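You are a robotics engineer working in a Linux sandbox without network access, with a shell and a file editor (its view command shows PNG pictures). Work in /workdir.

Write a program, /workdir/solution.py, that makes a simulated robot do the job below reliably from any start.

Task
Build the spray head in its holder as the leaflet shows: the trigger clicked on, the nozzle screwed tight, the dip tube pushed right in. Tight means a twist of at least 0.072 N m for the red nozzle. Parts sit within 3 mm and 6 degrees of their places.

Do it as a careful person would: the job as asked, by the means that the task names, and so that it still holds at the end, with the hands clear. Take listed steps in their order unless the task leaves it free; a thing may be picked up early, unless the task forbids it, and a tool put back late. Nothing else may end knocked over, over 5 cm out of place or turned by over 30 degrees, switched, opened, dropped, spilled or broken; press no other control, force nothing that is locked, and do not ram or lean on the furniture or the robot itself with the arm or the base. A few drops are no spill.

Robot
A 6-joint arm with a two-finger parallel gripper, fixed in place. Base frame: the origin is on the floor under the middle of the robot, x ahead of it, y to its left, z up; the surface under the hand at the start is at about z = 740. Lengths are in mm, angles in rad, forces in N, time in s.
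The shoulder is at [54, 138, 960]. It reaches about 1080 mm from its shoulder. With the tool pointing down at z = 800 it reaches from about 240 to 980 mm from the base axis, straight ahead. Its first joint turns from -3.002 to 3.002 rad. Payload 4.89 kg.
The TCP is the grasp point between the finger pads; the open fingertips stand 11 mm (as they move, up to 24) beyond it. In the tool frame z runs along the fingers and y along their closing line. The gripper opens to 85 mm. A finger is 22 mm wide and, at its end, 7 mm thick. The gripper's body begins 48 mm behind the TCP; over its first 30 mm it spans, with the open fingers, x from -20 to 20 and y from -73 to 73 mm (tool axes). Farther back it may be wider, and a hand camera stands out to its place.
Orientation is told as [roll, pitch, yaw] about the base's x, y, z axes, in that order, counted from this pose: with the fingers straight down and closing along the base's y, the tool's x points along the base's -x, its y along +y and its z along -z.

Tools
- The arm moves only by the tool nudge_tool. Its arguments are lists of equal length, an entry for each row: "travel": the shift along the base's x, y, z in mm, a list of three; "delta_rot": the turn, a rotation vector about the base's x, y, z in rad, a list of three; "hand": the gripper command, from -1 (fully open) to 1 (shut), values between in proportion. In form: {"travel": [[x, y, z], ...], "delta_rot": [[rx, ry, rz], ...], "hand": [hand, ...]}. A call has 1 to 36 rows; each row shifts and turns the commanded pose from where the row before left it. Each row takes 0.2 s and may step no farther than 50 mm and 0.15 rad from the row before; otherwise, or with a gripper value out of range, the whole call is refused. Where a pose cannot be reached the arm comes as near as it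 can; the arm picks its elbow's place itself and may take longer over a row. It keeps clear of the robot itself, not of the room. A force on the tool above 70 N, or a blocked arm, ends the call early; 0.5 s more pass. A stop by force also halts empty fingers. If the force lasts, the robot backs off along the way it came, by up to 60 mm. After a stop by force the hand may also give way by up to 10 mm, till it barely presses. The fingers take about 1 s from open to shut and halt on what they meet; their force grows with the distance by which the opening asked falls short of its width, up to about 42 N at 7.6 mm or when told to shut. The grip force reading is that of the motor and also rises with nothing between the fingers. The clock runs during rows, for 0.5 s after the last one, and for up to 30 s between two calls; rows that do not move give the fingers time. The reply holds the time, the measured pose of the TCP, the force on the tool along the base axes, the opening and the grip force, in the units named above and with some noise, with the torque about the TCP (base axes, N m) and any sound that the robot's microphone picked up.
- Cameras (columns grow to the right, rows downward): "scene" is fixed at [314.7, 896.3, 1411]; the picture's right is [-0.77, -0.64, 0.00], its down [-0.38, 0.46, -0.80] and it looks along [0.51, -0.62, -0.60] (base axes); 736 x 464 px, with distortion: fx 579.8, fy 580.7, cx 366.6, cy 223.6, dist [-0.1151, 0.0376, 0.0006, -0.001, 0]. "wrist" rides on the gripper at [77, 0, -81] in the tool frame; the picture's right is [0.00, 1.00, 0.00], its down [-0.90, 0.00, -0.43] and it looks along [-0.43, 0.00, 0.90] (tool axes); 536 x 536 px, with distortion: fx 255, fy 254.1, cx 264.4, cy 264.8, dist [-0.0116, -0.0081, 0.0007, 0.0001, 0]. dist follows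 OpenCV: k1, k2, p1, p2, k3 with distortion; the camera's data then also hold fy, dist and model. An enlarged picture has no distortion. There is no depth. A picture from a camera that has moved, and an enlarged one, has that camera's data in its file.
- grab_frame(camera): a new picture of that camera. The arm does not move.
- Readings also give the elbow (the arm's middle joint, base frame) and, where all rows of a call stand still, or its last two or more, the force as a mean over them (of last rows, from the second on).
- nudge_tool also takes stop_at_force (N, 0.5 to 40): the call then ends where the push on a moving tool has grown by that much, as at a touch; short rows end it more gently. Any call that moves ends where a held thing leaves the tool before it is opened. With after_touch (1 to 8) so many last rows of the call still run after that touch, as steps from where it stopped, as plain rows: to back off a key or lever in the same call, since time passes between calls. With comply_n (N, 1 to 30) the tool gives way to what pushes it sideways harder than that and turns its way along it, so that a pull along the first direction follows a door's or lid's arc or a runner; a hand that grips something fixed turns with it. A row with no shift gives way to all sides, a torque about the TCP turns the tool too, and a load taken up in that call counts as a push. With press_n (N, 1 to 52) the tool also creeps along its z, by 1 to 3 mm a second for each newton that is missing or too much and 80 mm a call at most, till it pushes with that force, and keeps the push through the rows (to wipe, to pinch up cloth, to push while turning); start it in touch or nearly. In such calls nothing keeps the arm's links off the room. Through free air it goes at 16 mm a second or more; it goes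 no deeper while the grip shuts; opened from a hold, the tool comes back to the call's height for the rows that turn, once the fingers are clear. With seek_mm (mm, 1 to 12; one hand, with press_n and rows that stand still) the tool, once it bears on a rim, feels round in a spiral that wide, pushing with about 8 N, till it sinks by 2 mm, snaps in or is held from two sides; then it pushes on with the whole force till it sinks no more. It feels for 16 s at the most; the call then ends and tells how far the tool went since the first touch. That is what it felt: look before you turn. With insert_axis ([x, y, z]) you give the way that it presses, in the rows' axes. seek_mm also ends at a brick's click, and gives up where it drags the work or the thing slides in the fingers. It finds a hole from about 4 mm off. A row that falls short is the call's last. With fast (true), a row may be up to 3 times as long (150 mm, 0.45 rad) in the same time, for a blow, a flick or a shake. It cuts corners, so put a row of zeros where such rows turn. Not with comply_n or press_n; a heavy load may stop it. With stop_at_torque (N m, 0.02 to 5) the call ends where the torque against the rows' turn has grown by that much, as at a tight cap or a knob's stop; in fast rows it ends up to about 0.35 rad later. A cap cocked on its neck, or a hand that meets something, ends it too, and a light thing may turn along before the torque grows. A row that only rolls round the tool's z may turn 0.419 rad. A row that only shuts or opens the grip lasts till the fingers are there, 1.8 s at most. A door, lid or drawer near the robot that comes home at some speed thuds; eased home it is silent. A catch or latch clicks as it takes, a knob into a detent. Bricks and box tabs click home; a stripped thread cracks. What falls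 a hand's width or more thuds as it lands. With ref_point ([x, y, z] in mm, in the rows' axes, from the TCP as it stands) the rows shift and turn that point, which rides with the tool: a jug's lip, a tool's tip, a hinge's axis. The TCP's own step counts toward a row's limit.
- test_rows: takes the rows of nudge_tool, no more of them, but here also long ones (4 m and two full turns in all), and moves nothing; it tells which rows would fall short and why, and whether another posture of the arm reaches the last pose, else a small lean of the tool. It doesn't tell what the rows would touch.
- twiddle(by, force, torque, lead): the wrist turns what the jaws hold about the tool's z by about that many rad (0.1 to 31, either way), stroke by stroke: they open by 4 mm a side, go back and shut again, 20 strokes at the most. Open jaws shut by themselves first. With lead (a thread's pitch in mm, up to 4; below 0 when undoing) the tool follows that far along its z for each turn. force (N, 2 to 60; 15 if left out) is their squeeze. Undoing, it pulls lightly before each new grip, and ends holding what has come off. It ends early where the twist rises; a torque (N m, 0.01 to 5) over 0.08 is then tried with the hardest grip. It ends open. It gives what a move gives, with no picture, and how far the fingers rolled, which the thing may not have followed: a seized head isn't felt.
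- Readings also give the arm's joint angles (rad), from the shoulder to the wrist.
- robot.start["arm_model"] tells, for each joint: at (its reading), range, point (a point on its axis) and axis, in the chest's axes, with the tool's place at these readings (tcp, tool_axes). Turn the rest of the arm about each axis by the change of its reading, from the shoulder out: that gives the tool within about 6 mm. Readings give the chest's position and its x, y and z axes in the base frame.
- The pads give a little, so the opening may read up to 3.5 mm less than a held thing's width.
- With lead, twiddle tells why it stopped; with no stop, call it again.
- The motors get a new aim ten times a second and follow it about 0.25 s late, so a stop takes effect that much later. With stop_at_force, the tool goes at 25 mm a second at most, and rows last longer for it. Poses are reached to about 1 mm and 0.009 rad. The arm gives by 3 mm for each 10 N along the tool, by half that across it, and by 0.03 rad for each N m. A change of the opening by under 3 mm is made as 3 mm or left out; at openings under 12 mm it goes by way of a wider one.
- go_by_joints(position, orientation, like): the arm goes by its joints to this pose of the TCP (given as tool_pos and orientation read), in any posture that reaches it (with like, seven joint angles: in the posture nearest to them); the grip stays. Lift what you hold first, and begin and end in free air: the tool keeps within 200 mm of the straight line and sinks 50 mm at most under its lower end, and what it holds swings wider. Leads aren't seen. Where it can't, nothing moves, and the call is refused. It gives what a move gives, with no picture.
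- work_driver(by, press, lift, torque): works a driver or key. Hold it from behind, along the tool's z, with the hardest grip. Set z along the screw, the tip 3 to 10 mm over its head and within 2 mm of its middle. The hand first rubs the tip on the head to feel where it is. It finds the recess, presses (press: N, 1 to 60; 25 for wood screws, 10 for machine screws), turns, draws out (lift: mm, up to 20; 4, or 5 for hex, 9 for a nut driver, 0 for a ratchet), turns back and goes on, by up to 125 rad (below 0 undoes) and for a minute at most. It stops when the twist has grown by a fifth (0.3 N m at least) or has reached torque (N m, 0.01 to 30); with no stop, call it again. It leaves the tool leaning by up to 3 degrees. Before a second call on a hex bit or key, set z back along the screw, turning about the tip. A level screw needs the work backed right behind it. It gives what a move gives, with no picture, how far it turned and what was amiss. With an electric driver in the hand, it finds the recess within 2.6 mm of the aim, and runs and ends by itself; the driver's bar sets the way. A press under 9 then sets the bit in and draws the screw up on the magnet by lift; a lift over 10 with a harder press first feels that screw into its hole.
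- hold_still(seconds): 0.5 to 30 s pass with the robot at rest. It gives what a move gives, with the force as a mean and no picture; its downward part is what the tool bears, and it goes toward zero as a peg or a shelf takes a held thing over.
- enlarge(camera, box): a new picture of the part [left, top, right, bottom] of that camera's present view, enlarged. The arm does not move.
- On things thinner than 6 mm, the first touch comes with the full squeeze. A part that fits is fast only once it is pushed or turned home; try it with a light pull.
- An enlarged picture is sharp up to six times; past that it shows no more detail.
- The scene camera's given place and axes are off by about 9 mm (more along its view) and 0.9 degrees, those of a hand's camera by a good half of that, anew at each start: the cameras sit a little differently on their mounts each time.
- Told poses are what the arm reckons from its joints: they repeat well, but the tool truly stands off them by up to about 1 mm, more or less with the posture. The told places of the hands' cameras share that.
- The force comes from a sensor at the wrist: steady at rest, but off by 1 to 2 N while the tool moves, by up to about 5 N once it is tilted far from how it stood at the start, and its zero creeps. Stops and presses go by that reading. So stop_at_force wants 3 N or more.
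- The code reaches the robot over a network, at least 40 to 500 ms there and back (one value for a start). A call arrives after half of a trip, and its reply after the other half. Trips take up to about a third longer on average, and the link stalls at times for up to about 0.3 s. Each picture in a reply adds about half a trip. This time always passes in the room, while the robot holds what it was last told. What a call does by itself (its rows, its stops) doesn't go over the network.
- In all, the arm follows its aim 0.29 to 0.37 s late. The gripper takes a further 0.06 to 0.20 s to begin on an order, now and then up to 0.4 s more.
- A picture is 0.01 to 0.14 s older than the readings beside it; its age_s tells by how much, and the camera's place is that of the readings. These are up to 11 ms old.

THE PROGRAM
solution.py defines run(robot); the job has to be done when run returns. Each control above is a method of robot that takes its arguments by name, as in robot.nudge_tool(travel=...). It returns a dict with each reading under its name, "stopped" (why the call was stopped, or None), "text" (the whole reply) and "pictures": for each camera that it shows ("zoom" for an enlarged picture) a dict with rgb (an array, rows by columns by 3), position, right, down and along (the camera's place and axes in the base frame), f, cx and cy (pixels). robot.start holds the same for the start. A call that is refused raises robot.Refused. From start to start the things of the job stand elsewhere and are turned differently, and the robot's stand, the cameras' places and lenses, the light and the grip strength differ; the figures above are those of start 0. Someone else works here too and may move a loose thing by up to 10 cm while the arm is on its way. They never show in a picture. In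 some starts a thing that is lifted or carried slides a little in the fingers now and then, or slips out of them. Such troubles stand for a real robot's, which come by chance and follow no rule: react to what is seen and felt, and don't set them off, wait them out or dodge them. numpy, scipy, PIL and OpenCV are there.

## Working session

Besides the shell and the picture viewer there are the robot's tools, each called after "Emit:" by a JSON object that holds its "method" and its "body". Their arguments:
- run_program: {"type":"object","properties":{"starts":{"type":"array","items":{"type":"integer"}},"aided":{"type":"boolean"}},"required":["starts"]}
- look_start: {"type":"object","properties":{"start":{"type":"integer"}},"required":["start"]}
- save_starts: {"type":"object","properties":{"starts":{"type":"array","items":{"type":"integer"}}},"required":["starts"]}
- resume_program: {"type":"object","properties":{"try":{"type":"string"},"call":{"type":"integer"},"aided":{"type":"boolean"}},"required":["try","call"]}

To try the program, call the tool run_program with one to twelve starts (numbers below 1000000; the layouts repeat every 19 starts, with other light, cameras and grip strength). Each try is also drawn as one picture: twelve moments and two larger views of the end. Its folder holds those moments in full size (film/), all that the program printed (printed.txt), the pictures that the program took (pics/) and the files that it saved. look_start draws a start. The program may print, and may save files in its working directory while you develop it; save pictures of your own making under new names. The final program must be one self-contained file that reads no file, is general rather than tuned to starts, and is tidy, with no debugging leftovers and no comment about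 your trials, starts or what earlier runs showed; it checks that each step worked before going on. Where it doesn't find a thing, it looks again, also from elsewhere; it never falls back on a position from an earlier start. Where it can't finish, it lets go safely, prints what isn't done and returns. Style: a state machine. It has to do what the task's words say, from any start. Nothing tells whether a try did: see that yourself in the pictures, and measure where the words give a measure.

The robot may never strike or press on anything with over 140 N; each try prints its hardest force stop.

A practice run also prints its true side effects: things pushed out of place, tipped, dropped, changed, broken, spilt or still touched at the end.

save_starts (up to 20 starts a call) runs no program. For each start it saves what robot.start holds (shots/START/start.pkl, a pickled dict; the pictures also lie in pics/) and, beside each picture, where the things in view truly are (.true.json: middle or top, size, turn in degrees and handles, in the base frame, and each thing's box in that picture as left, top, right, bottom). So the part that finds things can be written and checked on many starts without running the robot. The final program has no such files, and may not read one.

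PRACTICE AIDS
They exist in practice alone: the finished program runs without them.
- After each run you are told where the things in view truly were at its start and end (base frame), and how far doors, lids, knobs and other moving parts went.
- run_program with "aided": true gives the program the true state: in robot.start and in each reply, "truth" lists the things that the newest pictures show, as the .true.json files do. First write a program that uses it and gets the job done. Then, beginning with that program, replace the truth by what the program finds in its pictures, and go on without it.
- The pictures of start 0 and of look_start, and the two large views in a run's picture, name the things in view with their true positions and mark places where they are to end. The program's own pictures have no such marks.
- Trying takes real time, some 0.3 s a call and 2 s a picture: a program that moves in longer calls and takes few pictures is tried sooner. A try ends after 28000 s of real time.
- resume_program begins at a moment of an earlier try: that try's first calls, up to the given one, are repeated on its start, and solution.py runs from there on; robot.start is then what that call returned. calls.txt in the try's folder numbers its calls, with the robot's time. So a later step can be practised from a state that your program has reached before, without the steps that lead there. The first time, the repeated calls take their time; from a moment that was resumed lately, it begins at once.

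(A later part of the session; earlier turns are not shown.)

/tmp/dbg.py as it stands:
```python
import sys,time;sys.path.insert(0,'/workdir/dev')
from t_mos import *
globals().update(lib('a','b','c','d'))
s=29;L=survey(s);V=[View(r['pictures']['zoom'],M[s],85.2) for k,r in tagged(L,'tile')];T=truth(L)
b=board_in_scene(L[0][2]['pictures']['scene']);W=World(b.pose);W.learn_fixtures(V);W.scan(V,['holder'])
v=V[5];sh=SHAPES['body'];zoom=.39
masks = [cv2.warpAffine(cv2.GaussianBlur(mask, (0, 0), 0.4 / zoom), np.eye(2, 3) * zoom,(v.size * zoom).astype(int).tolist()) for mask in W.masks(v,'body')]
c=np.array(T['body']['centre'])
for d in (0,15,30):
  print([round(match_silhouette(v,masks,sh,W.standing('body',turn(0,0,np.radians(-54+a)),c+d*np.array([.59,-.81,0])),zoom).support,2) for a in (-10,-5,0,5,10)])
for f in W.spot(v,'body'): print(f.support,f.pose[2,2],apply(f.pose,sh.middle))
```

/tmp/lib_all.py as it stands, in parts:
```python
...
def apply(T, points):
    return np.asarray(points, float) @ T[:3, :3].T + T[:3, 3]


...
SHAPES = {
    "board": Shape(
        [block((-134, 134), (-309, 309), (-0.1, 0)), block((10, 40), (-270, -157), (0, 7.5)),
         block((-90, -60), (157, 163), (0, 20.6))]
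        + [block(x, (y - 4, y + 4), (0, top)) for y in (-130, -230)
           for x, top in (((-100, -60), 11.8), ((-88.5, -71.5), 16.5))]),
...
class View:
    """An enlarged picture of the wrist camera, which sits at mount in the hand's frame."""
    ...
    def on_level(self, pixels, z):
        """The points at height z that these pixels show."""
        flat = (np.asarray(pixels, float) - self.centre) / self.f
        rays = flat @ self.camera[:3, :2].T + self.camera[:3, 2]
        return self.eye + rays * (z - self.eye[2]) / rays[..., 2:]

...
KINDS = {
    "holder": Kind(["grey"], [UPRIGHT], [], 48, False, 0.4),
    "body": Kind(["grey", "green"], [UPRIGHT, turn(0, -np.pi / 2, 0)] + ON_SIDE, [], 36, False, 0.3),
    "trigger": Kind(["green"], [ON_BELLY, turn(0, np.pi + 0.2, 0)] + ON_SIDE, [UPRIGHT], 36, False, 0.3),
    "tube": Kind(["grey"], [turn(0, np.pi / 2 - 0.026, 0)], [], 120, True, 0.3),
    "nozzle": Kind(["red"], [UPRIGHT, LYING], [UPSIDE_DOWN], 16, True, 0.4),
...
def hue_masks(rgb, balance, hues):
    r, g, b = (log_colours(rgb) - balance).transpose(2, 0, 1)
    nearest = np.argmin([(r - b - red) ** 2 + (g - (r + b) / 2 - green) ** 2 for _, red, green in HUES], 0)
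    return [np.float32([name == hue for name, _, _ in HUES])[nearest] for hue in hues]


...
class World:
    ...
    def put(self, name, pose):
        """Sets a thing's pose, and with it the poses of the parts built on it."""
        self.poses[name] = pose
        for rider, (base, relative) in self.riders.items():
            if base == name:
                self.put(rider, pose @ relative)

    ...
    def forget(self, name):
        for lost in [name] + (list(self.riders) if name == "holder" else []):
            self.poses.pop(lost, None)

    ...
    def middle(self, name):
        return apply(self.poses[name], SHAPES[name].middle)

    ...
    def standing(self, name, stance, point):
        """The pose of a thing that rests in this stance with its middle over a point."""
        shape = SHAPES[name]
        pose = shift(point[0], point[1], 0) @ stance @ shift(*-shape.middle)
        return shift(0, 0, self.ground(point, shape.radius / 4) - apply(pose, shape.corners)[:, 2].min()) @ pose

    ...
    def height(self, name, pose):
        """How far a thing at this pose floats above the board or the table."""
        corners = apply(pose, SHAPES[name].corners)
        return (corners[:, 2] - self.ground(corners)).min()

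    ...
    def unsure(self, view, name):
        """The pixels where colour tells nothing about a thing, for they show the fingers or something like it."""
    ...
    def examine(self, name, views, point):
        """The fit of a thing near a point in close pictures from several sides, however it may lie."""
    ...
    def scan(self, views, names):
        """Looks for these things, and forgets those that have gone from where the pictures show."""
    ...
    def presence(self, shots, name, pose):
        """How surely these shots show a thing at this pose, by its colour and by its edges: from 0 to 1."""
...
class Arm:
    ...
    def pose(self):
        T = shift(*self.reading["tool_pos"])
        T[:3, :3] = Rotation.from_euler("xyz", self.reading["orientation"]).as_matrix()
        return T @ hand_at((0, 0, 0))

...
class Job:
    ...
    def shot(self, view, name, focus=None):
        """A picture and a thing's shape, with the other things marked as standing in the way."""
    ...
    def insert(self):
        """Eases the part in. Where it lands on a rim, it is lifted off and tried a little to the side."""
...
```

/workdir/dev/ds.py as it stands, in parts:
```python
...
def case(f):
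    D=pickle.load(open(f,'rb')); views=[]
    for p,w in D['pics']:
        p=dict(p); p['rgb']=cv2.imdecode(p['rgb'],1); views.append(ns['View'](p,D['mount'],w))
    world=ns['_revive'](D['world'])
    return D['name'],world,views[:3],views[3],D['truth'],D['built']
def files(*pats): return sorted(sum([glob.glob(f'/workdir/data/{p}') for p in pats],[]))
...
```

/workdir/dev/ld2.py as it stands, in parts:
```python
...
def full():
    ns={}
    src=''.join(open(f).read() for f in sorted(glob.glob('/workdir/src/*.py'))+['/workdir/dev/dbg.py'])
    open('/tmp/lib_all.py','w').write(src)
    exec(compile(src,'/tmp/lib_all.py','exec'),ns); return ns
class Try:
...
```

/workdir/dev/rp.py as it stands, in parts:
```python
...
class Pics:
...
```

View /tmp/a.png

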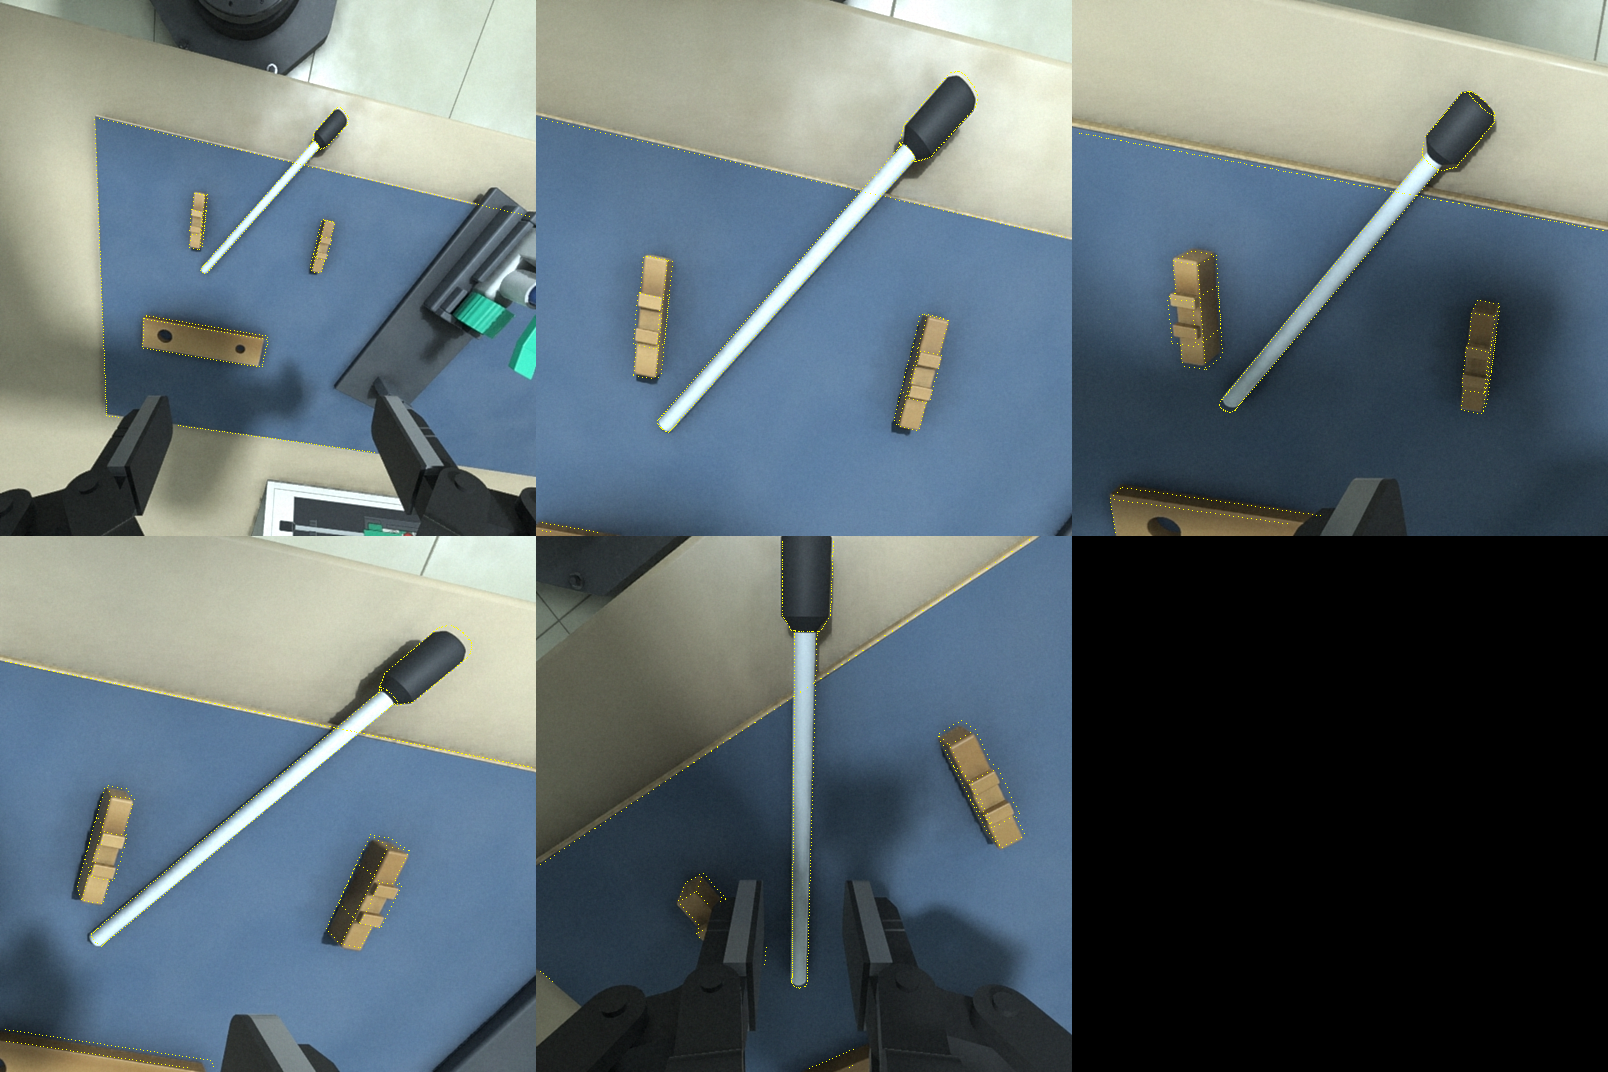

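```bash
cd /workdir && python3 - <<'E'
import sys; sys.path.insert(0,'/workdir/dev')
from ld2 import *; from rp import *
P=Pics('031_start210')
sel=[n for n in P.en if 60<n<150][:30]
ims=[]
for n in sel:
    im=cv2.resize(P.pic(n)['rgb'][...,::-1],(320,320)); cv2.putText(im,str(n),(5,25),0,0.8,(0,255,255),2); ims.append(im)
while len(ims)%6: ims.append(0*ims[0])
cv2.imwrite('/tmp/a.png',np.vstack([np.hstack(ims[i:i+6]) for i in range(0,len(ims),6)]))
E
grep STATE runs/032_start210/debug.txt | head -30
```

```text
[0] STATE calibrate body t=0 cpu=2
[4] STATE survey body t=3 cpu=3
[17] STATE find body t=23 cpu=15
[31] STATE plan body t=56 cpu=23
[31] STATE pick body t=56 cpu=23
[41] STATE carry body t=78 cpu=23
[47] STATE insert body t=87 cpu=24
[56] STATE release body t=102 cpu=24
[58] STATE inspect body t=107 cpu=24
[65] STATE find spring t=118 cpu=25
[72] STATE plan spring t=127 cpu=28
[72] STATE pick spring t=127 cpu=31
[82] STATE put_down spring t=148 cpu=31
[89] STATE find spring t=163 cpu=31
[99] STATE plan spring t=173 cpu=36
[99] STATE pick spring t=173 cpu=36
[107] STATE carry spring t=190 cpu=37
[113] STATE insert spring t=200 cpu=38
[115] STATE release spring t=206 cpu=38
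[117] STATE inspect spring t=210 cpu=38
[124] STATE find piston t=219 cpu=39
[131] STATE plan piston t=228 cpu=43
[131] STATE pick piston t=228 cpu=43
[139] STATE carry piston t=245 cpu=43
[145] STATE insert piston t=256 cpu=44
[148] STATE release piston t=263 cpu=44
[150] STATE inspect piston t=268 cpu=45
[157] STATE find trigger t=278 cpu=46
[164] STATE plan trigger t=288 cpu=50
[164] STATE pick trigger t=288 cpu=51
```

View /tmp/a.png

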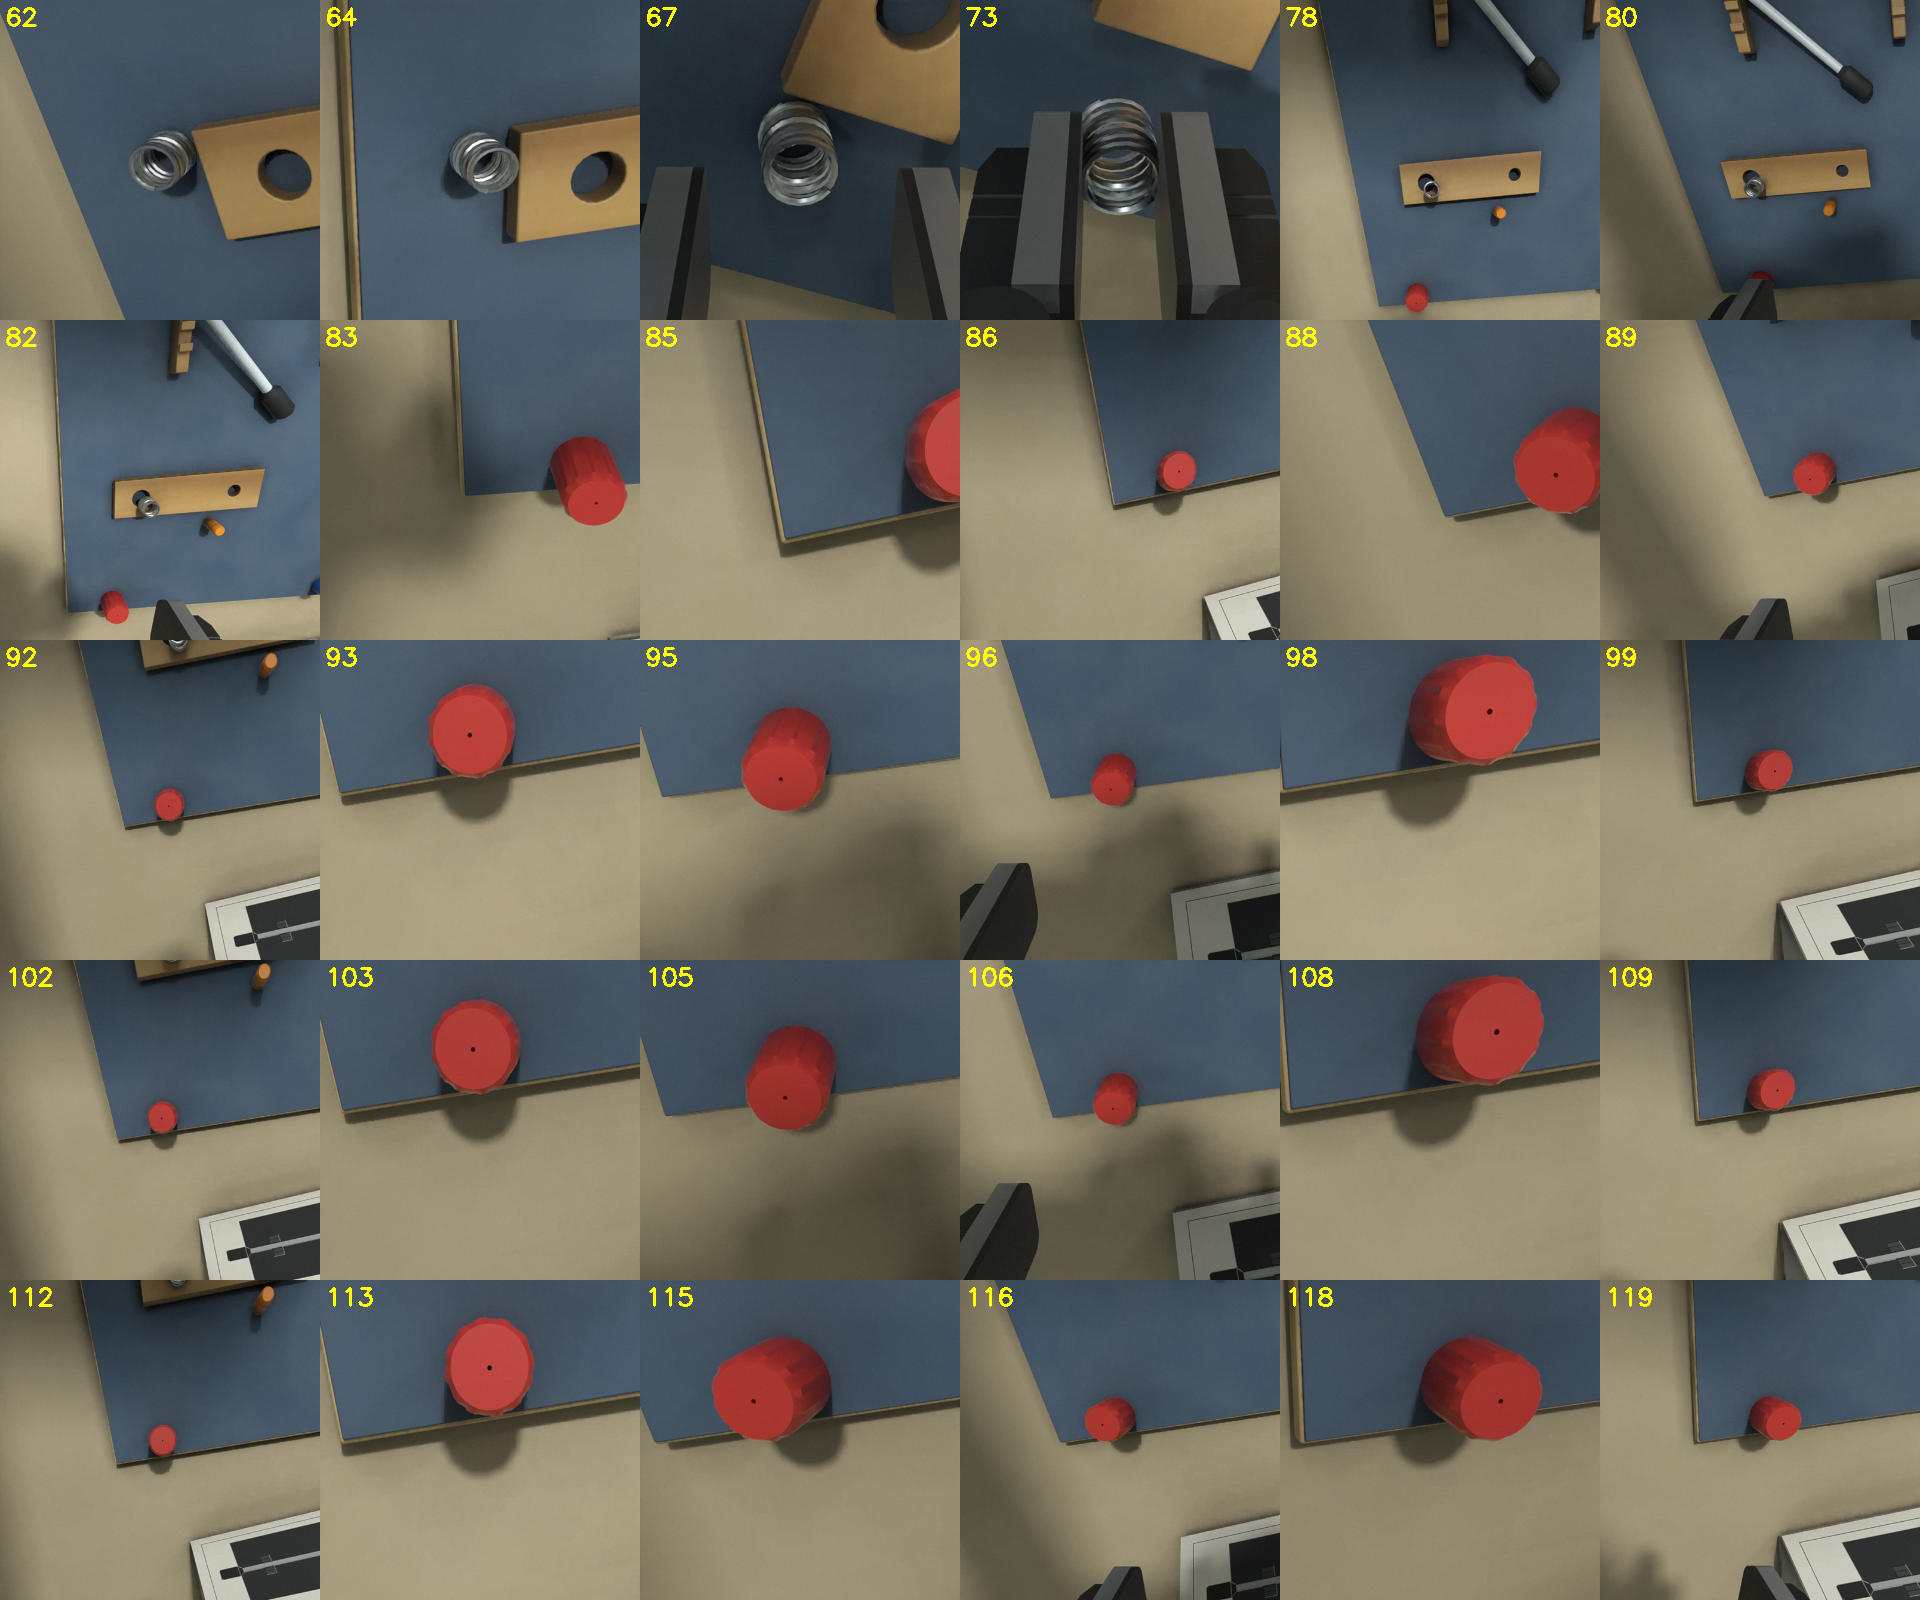

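```bash
cd /workdir && python3 - <<'E'
import sys; sys.path.insert(0,'/workdir/dev')
from ld2 import *; from rp import *
ns=full(); globals().update(ns); ns['dov']=lambda *a:None
np.set_printoptions(precision=2,suppress=True,linewidth=220)
ns['dbg']=lambda *a: print(*a)
T=Try(ns,'032_start210'); P=Pics('031_start210')
job=T.job(65); w=job.world; w.forget('spring')
ims=[]
for n in (78,82,62):
    v=View(P.pic(n),T.mount,85)
    hm=hue_masks(v.rgb,w.balance,['grey'])[0]
    grey = cv2.cvtColor(v.rgb, cv2.COLOR_RGB2GRAY); around = cv2.medianBlur(grey, 2 * round(min(16 * v.board_scale, 100)) + 1)
    m=np.maximum(hm,.5*(grey<.7*around))
    un=w.unsure(v,'spring')
    ims.append(np.vstack([v.rgb[...,::-1],np.uint8(np.dstack([m,m,np.maximum(m,un*.4)])*255)]))
    w.scan([v],['spring'])
cv2.imwrite('/tmp/a.png',np.hstack(ims))
E
```

```text
  scan spring [] 
  scan spring ['0.29+0.75@[743. -34.]', '0.29+0.74@[743. -33.]', '0.27+0.46@[741. -36.]', '0.27+0.57@[740. -36.]', '0.26+0.58@[740. -36.]'] 
  scan spring ['0.69+0.85@[637. -10.]', '0.62+0.72@[637. -11.]', '0.62+0.66@[637. -11.]', '0.51+0.61@[639. -11.]', '0.51+0.58@[638. -11.]'] 
```

View /tmp/a.png

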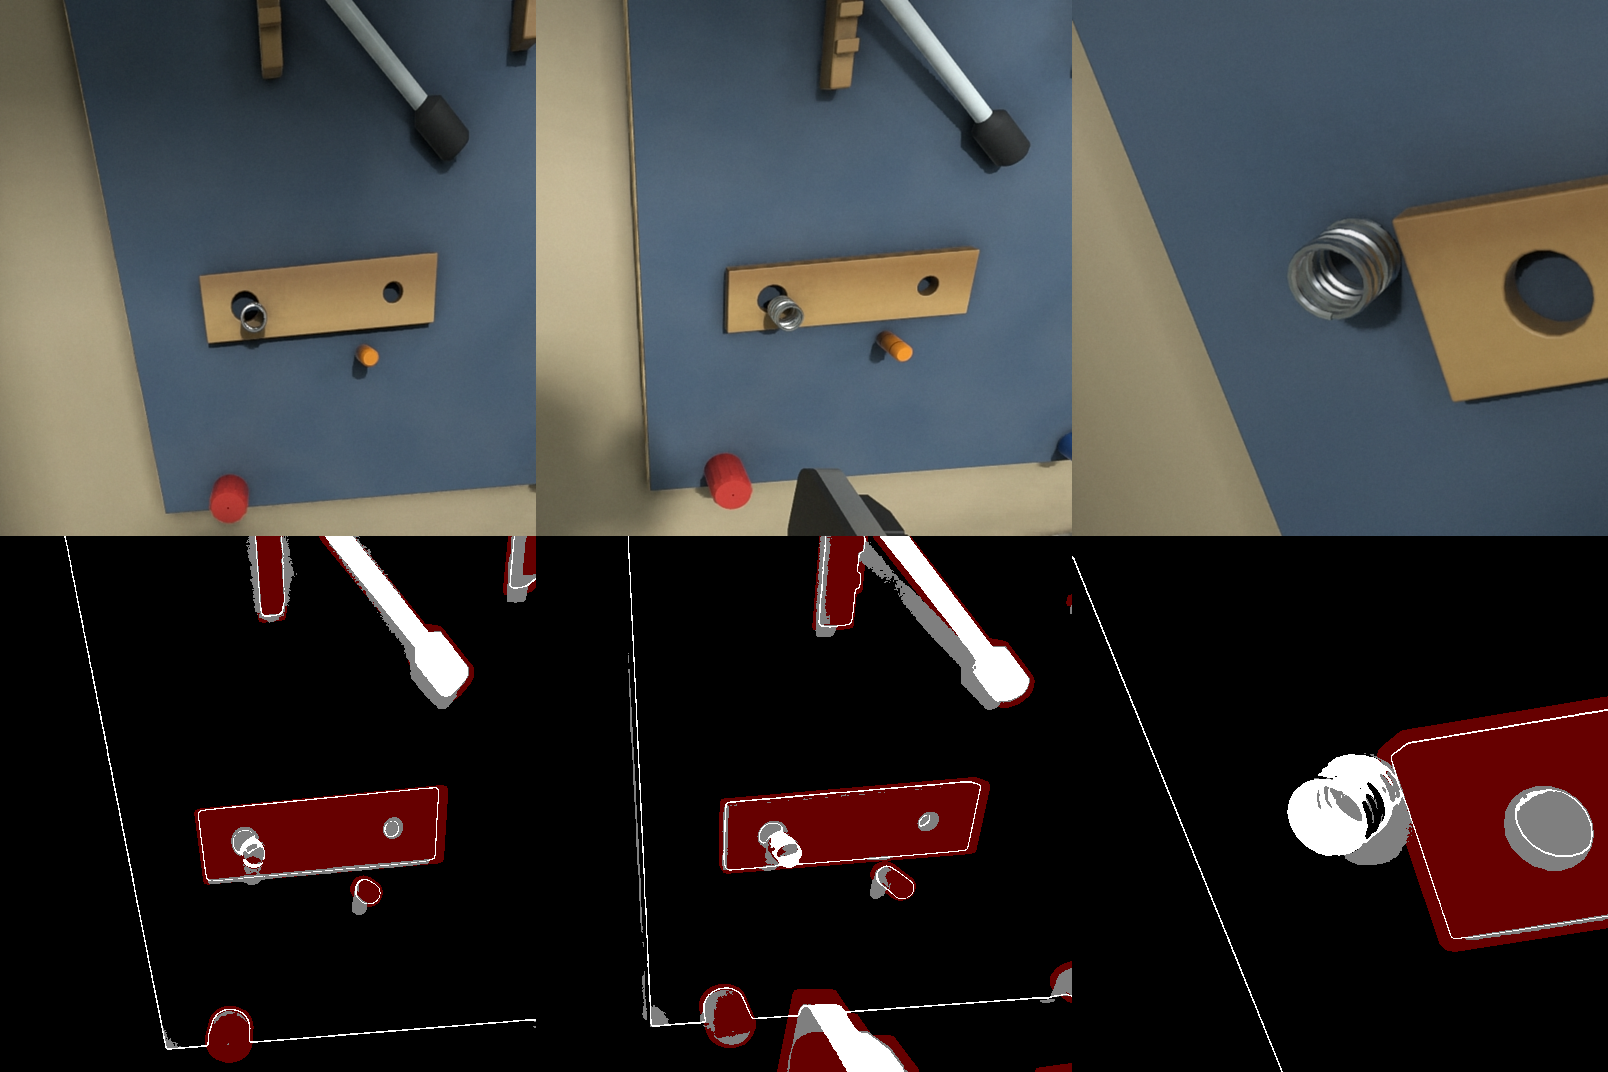

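```bash
cd /workdir && cat dev/t_exam.py dev/ds.py dev/mkdata.py; ls dev; ls -la data* 2>/dev/null | head; df -h /workdir | tail -1
```

```text
import sys,time; sys.path.insert(0,'/workdir/dev')
from ds import *
globals().update(ns)
ns['dbg']=lambda *a:None
odd='-o' in sys.argv
for f in files(*[a for a in sys.argv[1:] if a[0]!='-']):
    D=pickle.load(open(f,'rb')); t=D['truth']
    if D['name']=='holder' or not t: continue
    if odd and D['name']!='tube' and (t['tilt']<3 or D['name']=='trigger' and t['tilt']==21) : continue
    if odd and D['name']=='tube' and t['centre'][2]<756: continue
    name,w,views,wide,t,b=case(f)
    job=object.__new__(Job); job.world=w; job.built=b; job.held=None
    point=views[0].on_level(views[0].size/2,t['centre'][2])
    if name not in w.poses or norm(w.middle(name)-point)>15: w.put(name,w.standing(name,KINDS[name].stances[0],point))
    point=views[0].on_level(views[0].size/2,w.middle(name)[2])
    t0=time.time()
    fit=w.examine(name,[job.shot(v,name)[0] for v in views],point); t1=time.time()
    err=apply(fit.pose,SHAPES[name].middle)-t['centre']; tilt=np.degrees(np.arccos(fit.pose[2,2].clip(-1,1)))
    print(os.path.basename(f)[:-4],'%.2f'%fit.support,'err %.1f'%norm(err),'tilt %.0f/%d'%(tilt,t['tilt']),'%.1fs'%(t1-t0),flush=True)
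import sys,glob,pickle,os,cv2,numpy as np
sys.path.insert(0,'/workdir/dev')
from ld2 import *
ns=full()
def case(f):
    D=pickle.load(open(f,'rb')); views=[]
    for p,w in D['pics']:
        p=dict(p); p['rgb']=cv2.imdecode(p['rgb'],1); views.append(ns['View'](p,D['mount'],w))
    world=ns['_revive'](D['world'])
    return D['name'],world,views[:3],views[3],D['truth'],D['built']
def files(*pats): return sorted(sum([glob.glob(f'/workdir/data/{p}') for p in pats],[]))
def sheet(tiles,c,out='/tmp/a.jpg',k=1):
    tiles=list(tiles)
    while len(tiles)%c: tiles.append(np.zeros_like(tiles[0]))
    S=np.vstack([np.hstack(tiles[i:i+c]) for i in range(0,len(tiles),c)])
    cv2.imwrite(out,cv2.resize(S,None,fx=k,fy=k,interpolation=cv2.INTER_AREA),[1,90])
#!/usr/bin/env python3
"""mkdata.py RUNGLOB...: saves the study triples to data/"""
import sys,re,glob,pickle,os,cv2,numpy as np
sys.path.insert(0,'/workdir/dev')
from ld2 import *
ns=full()
for d in sorted(sum([glob.glob(f'/workdir/runs/{a}') for a in sys.argv[1:]],[])):
    if not os.path.exists(d+'/states.pkl'): continue
    T=Try(ns,os.path.basename(d))
    txt=open(d+('/debug.txt' if os.path.exists(d+'/debug.txt') else '/printed.txt')).read()
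    for m in re.finditer(r'\[(\d+)\] study (\w+) \[(.*?)\]',txt):
        n,name,close=int(m[1]),m[2],bool(m[3])
        en=[k for k in range(T.off+1,n+1) if T.L[k-T.off][0]=='enlarge'][-(6 if close else 4):]
        ks=[en[1],en[2],en[4 if close else 3]]
        s=max(k for k in T.S if k<en[0]); job=T.job(s)
        pics=[]
        for k in ks+[en[0]]:
            p=dict(T.rec(k)['pictures']['zoom']); p['rgb']=cv2.imencode('.png',np.asarray(p['rgb']))[1]
            pics.append((p,[x[2]['width'] for x in T.L[:k-T.off+1] if 'width' in x[2]][-1]))
        pickle.dump(dict(name=name,pics=pics,mount=job.arm.mount,world=ns['_plainify'](job.world),truth=T.truth(n,name),built=job.built),open(f'/workdir/data/{name}_{os.path.basename(d).replace("_start","s")}_{n}.pkl','wb'))
base.py
cal0.py
dbg.py
ds.py
e1.py
e2.py
e3.py
e4.py
e5.py
ed.py
final.py
fit0.py
hook_drop.py
ins.py
ld.py
ld2.py
lg.py
m1.py
m2.py
m3.py
m4.py
m5.py
m6.py
mk.py
mkdata.py
mounts.pkl
ov.py
rec.py
rep.py
rp.py
sh.py
show.py
slips.py
src_022
t_cal.py
t_carve.py
t_col.py
t_drop.py
t_exam.py
t_hand.py
t_hand2.py
t_he.py
t_insp.py
t_insp2.py
t_mem.py
t_mos.py
t_plan.py
t_rest.py
t_route.py
t_slide.py
t_spot.py
t_spot2.py
t_tube.py
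x1.py
x2.py
x3.py
x4.py
x5.py
total 1271324
drwxr-xr-x 2 agent agent   40960 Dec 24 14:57 .
drwxr-xr-x 9 agent agent    4096 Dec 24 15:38 ..
-rw-r--r-- 1 agent agent 1560458 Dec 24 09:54 body_016s21_31.pkl
-rw-r--r-- 1 agent agent 1158168 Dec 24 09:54 body_016s23_31.pkl
-rw-r--r-- 1 agent agent 1622483 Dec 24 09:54 body_016s6_31.pkl
-rw-r--r-- 1 agent agent 1433546 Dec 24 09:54 body_022s39_31.pkl
-rw-r--r-- 1 agent agent 1495322 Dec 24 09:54 body_022s41_31.pkl
-rw-r--r-- 1 agent agent 1528471 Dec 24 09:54 body_022s41_57.pkl
-rw-r--r-- 1 agent agent 1338231 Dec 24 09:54 body_022s42_31.pkl
/dev/vda        252G   10G   72G  13% /
```

```bash
cd /workdir && python3 dev/mkdata.py '028*' '030*' '032*' && ls data | cut -d_ -f1 | sort | uniq -c && cat > dev/t_exam2.py <<'E'
import sys,time; sys.path.insert(0,'/workdir/dev')
from ds import *
globals().update(ns)
ns['dbg']=lambda *a:None
for f in files(*sys.argv[1:]):
    D=pickle.load(open(f,'rb')); t=D['truth']
    if D['name']=='holder' or not t: continue
    name,w,views,wide,t,b=case(f)
    job=object.__new__(Job); job.world=w; job.built=b; job.held=None
    point=views[0].on_level(views[0].size/2,t['centre'][2])
    if name not in w.poses or norm(w.middle(name)-point)>15: w.put(name,w.standing(name,KINDS[name].stances[0],point))
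    point=views[0].on_level(views[0].size/2,w.middle(name)[2])
    shots=[job.shot(v,name) for v in views]
    fit=w.examine(name,[s[0] for s in shots],point)
    err=apply(fit.pose,SHAPES[name].middle)-t['centre']; tilt=np.degrees(np.arccos(fit.pose[2,2].clip(-1,1)))
    pres=w.presence(shots,name,fit.pose)
    w.forget(name); w.scan([wide],[name]); e2=norm(w.middle(name)-t['centre']) if name in w.poses else 999
    print(os.path.basename(f)[:-4],'%.2f %.2f'%(fit.support,pres),'err %.1f dz %.1f h %.1f'%(norm(err),err[2],w.height(name,fit.pose)),'tilt %.0f %d'%(tilt,t['tilt']),'scan %.0f'%e2,flush=True)
E
cp -r src dev/src_032
(OMP_NUM_THREADS=1 python3 dev/t_exam2.py 'spring*' > /tmp/base_spring.txt 2>&1 &) ; (OMP_NUM_THREADS=1 python3 dev/t_exam2.py 'tube_02[5-9]*' 'tube_03*' 'body_02[5-9]*' 'body_03*' > /tmp/base_tube.txt 2>&1 &); sleep 400; wc -l /tmp/base_*.txt
```

```text
    137 body
    170 holder
    119 nozzle
    107 pin
    110 piston
    215 spring
    121 trigger
    167 tube
  109 /tmp/base_spring.txt
   77 /tmp/base_tube.txt
  186 total
```

```bash
cd /workdir && grep -h twiddled runs/*/debug.txt | grep -o "rolled': [-0-9.]*" | sort -k2,2n | awk '{print $2}' | tr '\n' ' ' | cut -c1-900; echo; cat dev/mk.py; cat dev/hook_drop.py | head -40; cat > /tmp/sol_test.py <<'E'
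def run(robot):
    def show(tag, r):
        print(tag, {k: r.get(k) for k in ('tool_pos','width','stopped','heard','fingers rolled','strokes','wrist_force')}, [(t['name'],t['centre'],t['yaw']) for t in r.get('truth') or [] if 'nozzle' in t['name'] or 'body' in t['name']])
        print(r['text'][-400:])
    show('start', robot.start)
    r = robot.twiddle(by=-16, force=15, torque=0.36, lead=0)
    show('undo', r)
    show('pic', robot.grab_frame(camera='wrist'))
    r = robot.nudge_tool(travel=[[0,0,4.7],[0,0,0]], delta_rot=[[0,0,0]]*2, hand=[1-r['width']/42.6]*2)
    r = robot.nudge_tool(travel=[[0,0,0]], delta_rot=[[0,0,0]], hand=[1])
    show('grip', r)
    r = robot.nudge_tool(travel=[[0,0,2]]*10, delta_rot=[[0,0,0]]*10, hand=[1]*10)
    show('lift', r)
    show('pic', robot.grab_frame(camera='wrist'))
E
cp /tmp/sol_test.py solution.py; grep twiddle runs/032_start210/calls.txt
```

```text
12.409 12.566 12.566 12.601 12.601 12.619 12.619 12.654 12.671 12.671 12.689 12.706 12.706 12.723 12.741 12.811 12.828 12.828 12.828 12.846 12.846 12.846 12.846 12.846 12.846 12.846 12.846 12.846 12.846 12.846 12.863 12.863 12.863 12.863 12.863 12.881 12.881 12.881 12.881 12.881 12.898 12.898 12.898 12.898 12.898 12.898 12.898 12.898 12.898 12.915 12.933 12.933 12.933 12.985 12.985 13.003 

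#!/usr/bin/env python3
"""mk.py [-x extra.py] [RUN CALL [state]]: builds solution.py"""
import sys,glob,pickle,base64
a=sys.argv[1:]; extra=[]
while a and a[0]=='-x': extra.append(a[1]); a=a[2:]
src=''.join(open(f).read() for f in sorted(glob.glob('/workdir/src/*.py'))+['/workdir/dev/dbg.py']+extra)
if a:
    S=pickle.load(open(glob.glob(f'/workdir/runs/{a[0]}*/states.pkl')[0],'rb'))
    src+=f"\nRESUME = ({int(a[1])}, {base64.b64encode(S[int(a[1])])!r}, {a[2] if len(a)>2 else None!r})\n"
open('/workdir/solution.py','w').write(src); compile(src,'s','exec')


# ---- development only: lets parts go on the way, to practise the recovery
_travel, _drops = Job.travel, {}
DROP_CHANCE = dict(body=0.45, spring=0.5, piston=0.4, trigger=0.7, pin=0.4, nozzle=0.4, tube=0.5)
def _dropping_travel(self, goal):
    name = self.step.part if self.step else None
    if self.held is not None and self.gripping and self.slack == 0 and name not in _drops and self.for_seat:
        rng = np.random.default_rng(int(abs(self.arm.mount[:3, 3].sum()) * 1e6) + len(self.built) * 7919)
        _drops[name] = 1
        if rng.random() < DROP_CHANCE[name]:
            way = [self.arm.aim] + Space(self.world).route(self.arm.aim, goal, self.boxes(0))
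            poses = [p for a, b in zip(way, way[1:]) for p in between(a, b, 15)]
            share = rng.uniform(0.15, 1.0)
            self.arm.follow(poses[:max(1, round(share * len(poses)))])
            self.arm.set_grip(self.arm.width + 14)
            self.arm.move(raised(self.arm.aim, 40))
            self.arm.set_grip(0)
            dbg('HOOK dropped', name, round(share, 2), self.arm.pose[:3, 3], self.arm.width, tr(name))
            raise Setback("the part has left the fingers")
    return _travel(self, goal)
Job.travel = _dropping_travel
334 653.7 s twiddle
```

Emit:
{"method": "resume_program", "body": {"try": "032_start210", "call": 334, "aided": true}}

```text
start 210: the program ran to its end; ended at 724 s after 6 calls; force stops 0; side effects: sh nozzle is still touched; picture: runs/033_start210/film.png
truly, at the start (base frame, mm): spray head holder middle [586.0, 299.0, 772.0], turned 125.0 degrees; pump body middle [741.0, 481.0, 785.0], turned 73.0 degrees; steel spring middle [636.0, -9.0, 756.0], turned 131.0 degrees; blue piston middle [742.0, 185.0, 761.0], turned -160.0 degrees; orange swirl pin middle [672.0, 77.0, 759.0], turned -151.0 degrees; white dip tube middle [539.0, 62.0, 762.0], turned 46.0 degrees; green trigger middle [572.0, 468.0, 757.0], turned -12.0 degrees; red nozzle middle [743.0, 1.0, 760.0], turned -143.0 degrees
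truly, at the end (base frame, mm): spray head holder middle [587.0, 299.0, 772.0], turned 125.0 degrees; pump body middle [617.0, 256.0, 809.0], turned 125.0 degrees; blue piston middle [617.0, 255.0, 819.0], turned 146.0 degrees; white dip tube middle [539.0, 62.0, 762.0], turned 46.0 degrees; green trigger middle [612.0, 262.0, 834.0], turned 125.0 degrees; red nozzle middle [631.0, 235.0, 868.0], turned -18.0 degrees; blue work board middle [620.0, 270.0, 755.0], turned -90.0 degrees; leaflet middle [907.0, 234.0, 873.0], turned -84.0 degrees
863
strokes: 7
stopped: the twist at the wrist rose to the torque asked for
undo {'tool_pos': [631.3, 235.0, 872.2], 'width': 31.7, 'stopped': None, 'heard': None, 'fingers rolled': -16.005, 'strokes': 7, 'wrist_force': [0.1, 0.0, 0.2]} [('pump body', [617.0, 256.0, 809.0], 125.0), ('red nozzle', [631.0, 235.0, 848.0], -18.0)]
[631.3, 235.0, 872.2]
orientation: [0.012, -0.007, 0.944]
wrist_force: [0.1, 0.0, 0.2]
mean force: [0.04, 0.32, 0.18]
ft_torque: [0.0, -0.03, 0.0]
width: 31.7
grip_force: 0.0
joint angles: [0.166, 0.449, 0.0, 1.744, 2.19, 1.557, -0.777]
elbow: [241.0, 37.1, 1342.9]
chest position: [-0.2, -0.0, 959.8]
chest axes: [[1.0, 0.0, 0.0], [0.0, 1.0, 0.0], [0.0, 0.0, 1.0]]
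fingers rolled: -16.005
strokes: 7
pic {'tool_pos': None, 'width': None, 'stopped': None, 'heard': None, 'fingers rolled': None, 'strokes': None, 'wrist_force': None} [('pump body', [617.0, 256.0, 809.0], 125.0), ('red nozzle', [631.0, 235.0, 848.0], -18.0)]
taken
grip {'tool_pos': [631.1, 235.0, 876.4], 'width': 20.3, 'stopped': None, 'heard': None, 'fingers rolled': None, 'strokes': None, 'wrist_force': [-0.2, 0.0, 0.0]} [('pump body', [617.0, 256.0, 809.0], 125.0), ('red nozzle', [631.0, 235.0, 848.0], -18.0)]
tion: [0.012, -0.007, 0.944]
wrist_force: [-0.2, 0.0, 0.0]
mean force: [-0.11, 0.16, -0.25]
ft_torque: [-0.01, -0.07, 0.01]
width: 20.3
grip_force: 28.6
joint angles: [0.166, 0.443, 0.0, 1.74, 2.18, 1.557, -0.777]
elbow: [239.0, 37.0, 1344.0]
joints allow a turn about the tool's z of: [3.84, -2.269]
chest position: [-0.2, -0.0, 959.8]
chest axes: [[1.0, 0.0, 0.0], [0.0, 1.0, 0.0], [0.0, 0.0, 1.0]]
lift {'tool_pos': [630.9, 235.1, 896.1], 'width': 20.3, 'stopped': None, 'heard': None, 'fingers rolled': None, 'strokes': None, 'wrist_force': [0.0, 0.4, -0.2]} [('pump body', [617.0, 256.0, 809.0], 125.0), ('red nozzle', [631.0, 235.0, 868.0], -18.0)]
 [630.9, 235.1, 896.1]
orientation: [0.012, -0.007, 0.942]
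wrist_force: [0.0, 0.4, -0.2]
ft_torque: [-0.05, -0.05, -0.01]
width: 20.3
grip_force: 28.6
joint angles: [0.166, 0.417, 0.0, 1.721, 2.133, 1.557, -0.777]
elbow: [227.9, 35.1, 1349.1]
joints allow a turn about the tool's z of: [3.84, -2.269]
chest position: [-0.2, -0.0, 959.8]
chest axes: [[1.0, 0.0, 0.0], [0.0, 1.0, 0.0], [0.0, 0.0, 1.0]]
pic {'tool_pos': None, 'width': None, 'stopped': None, 'heard': None, 'fingers rolled': None, 'strokes': None, 'wrist_force': None} [('pump body', [617.0, 256.0, 809.0], 125.0), ('red nozzle', [631.0, 235.0, 868.0], -18.0)]
taken
```

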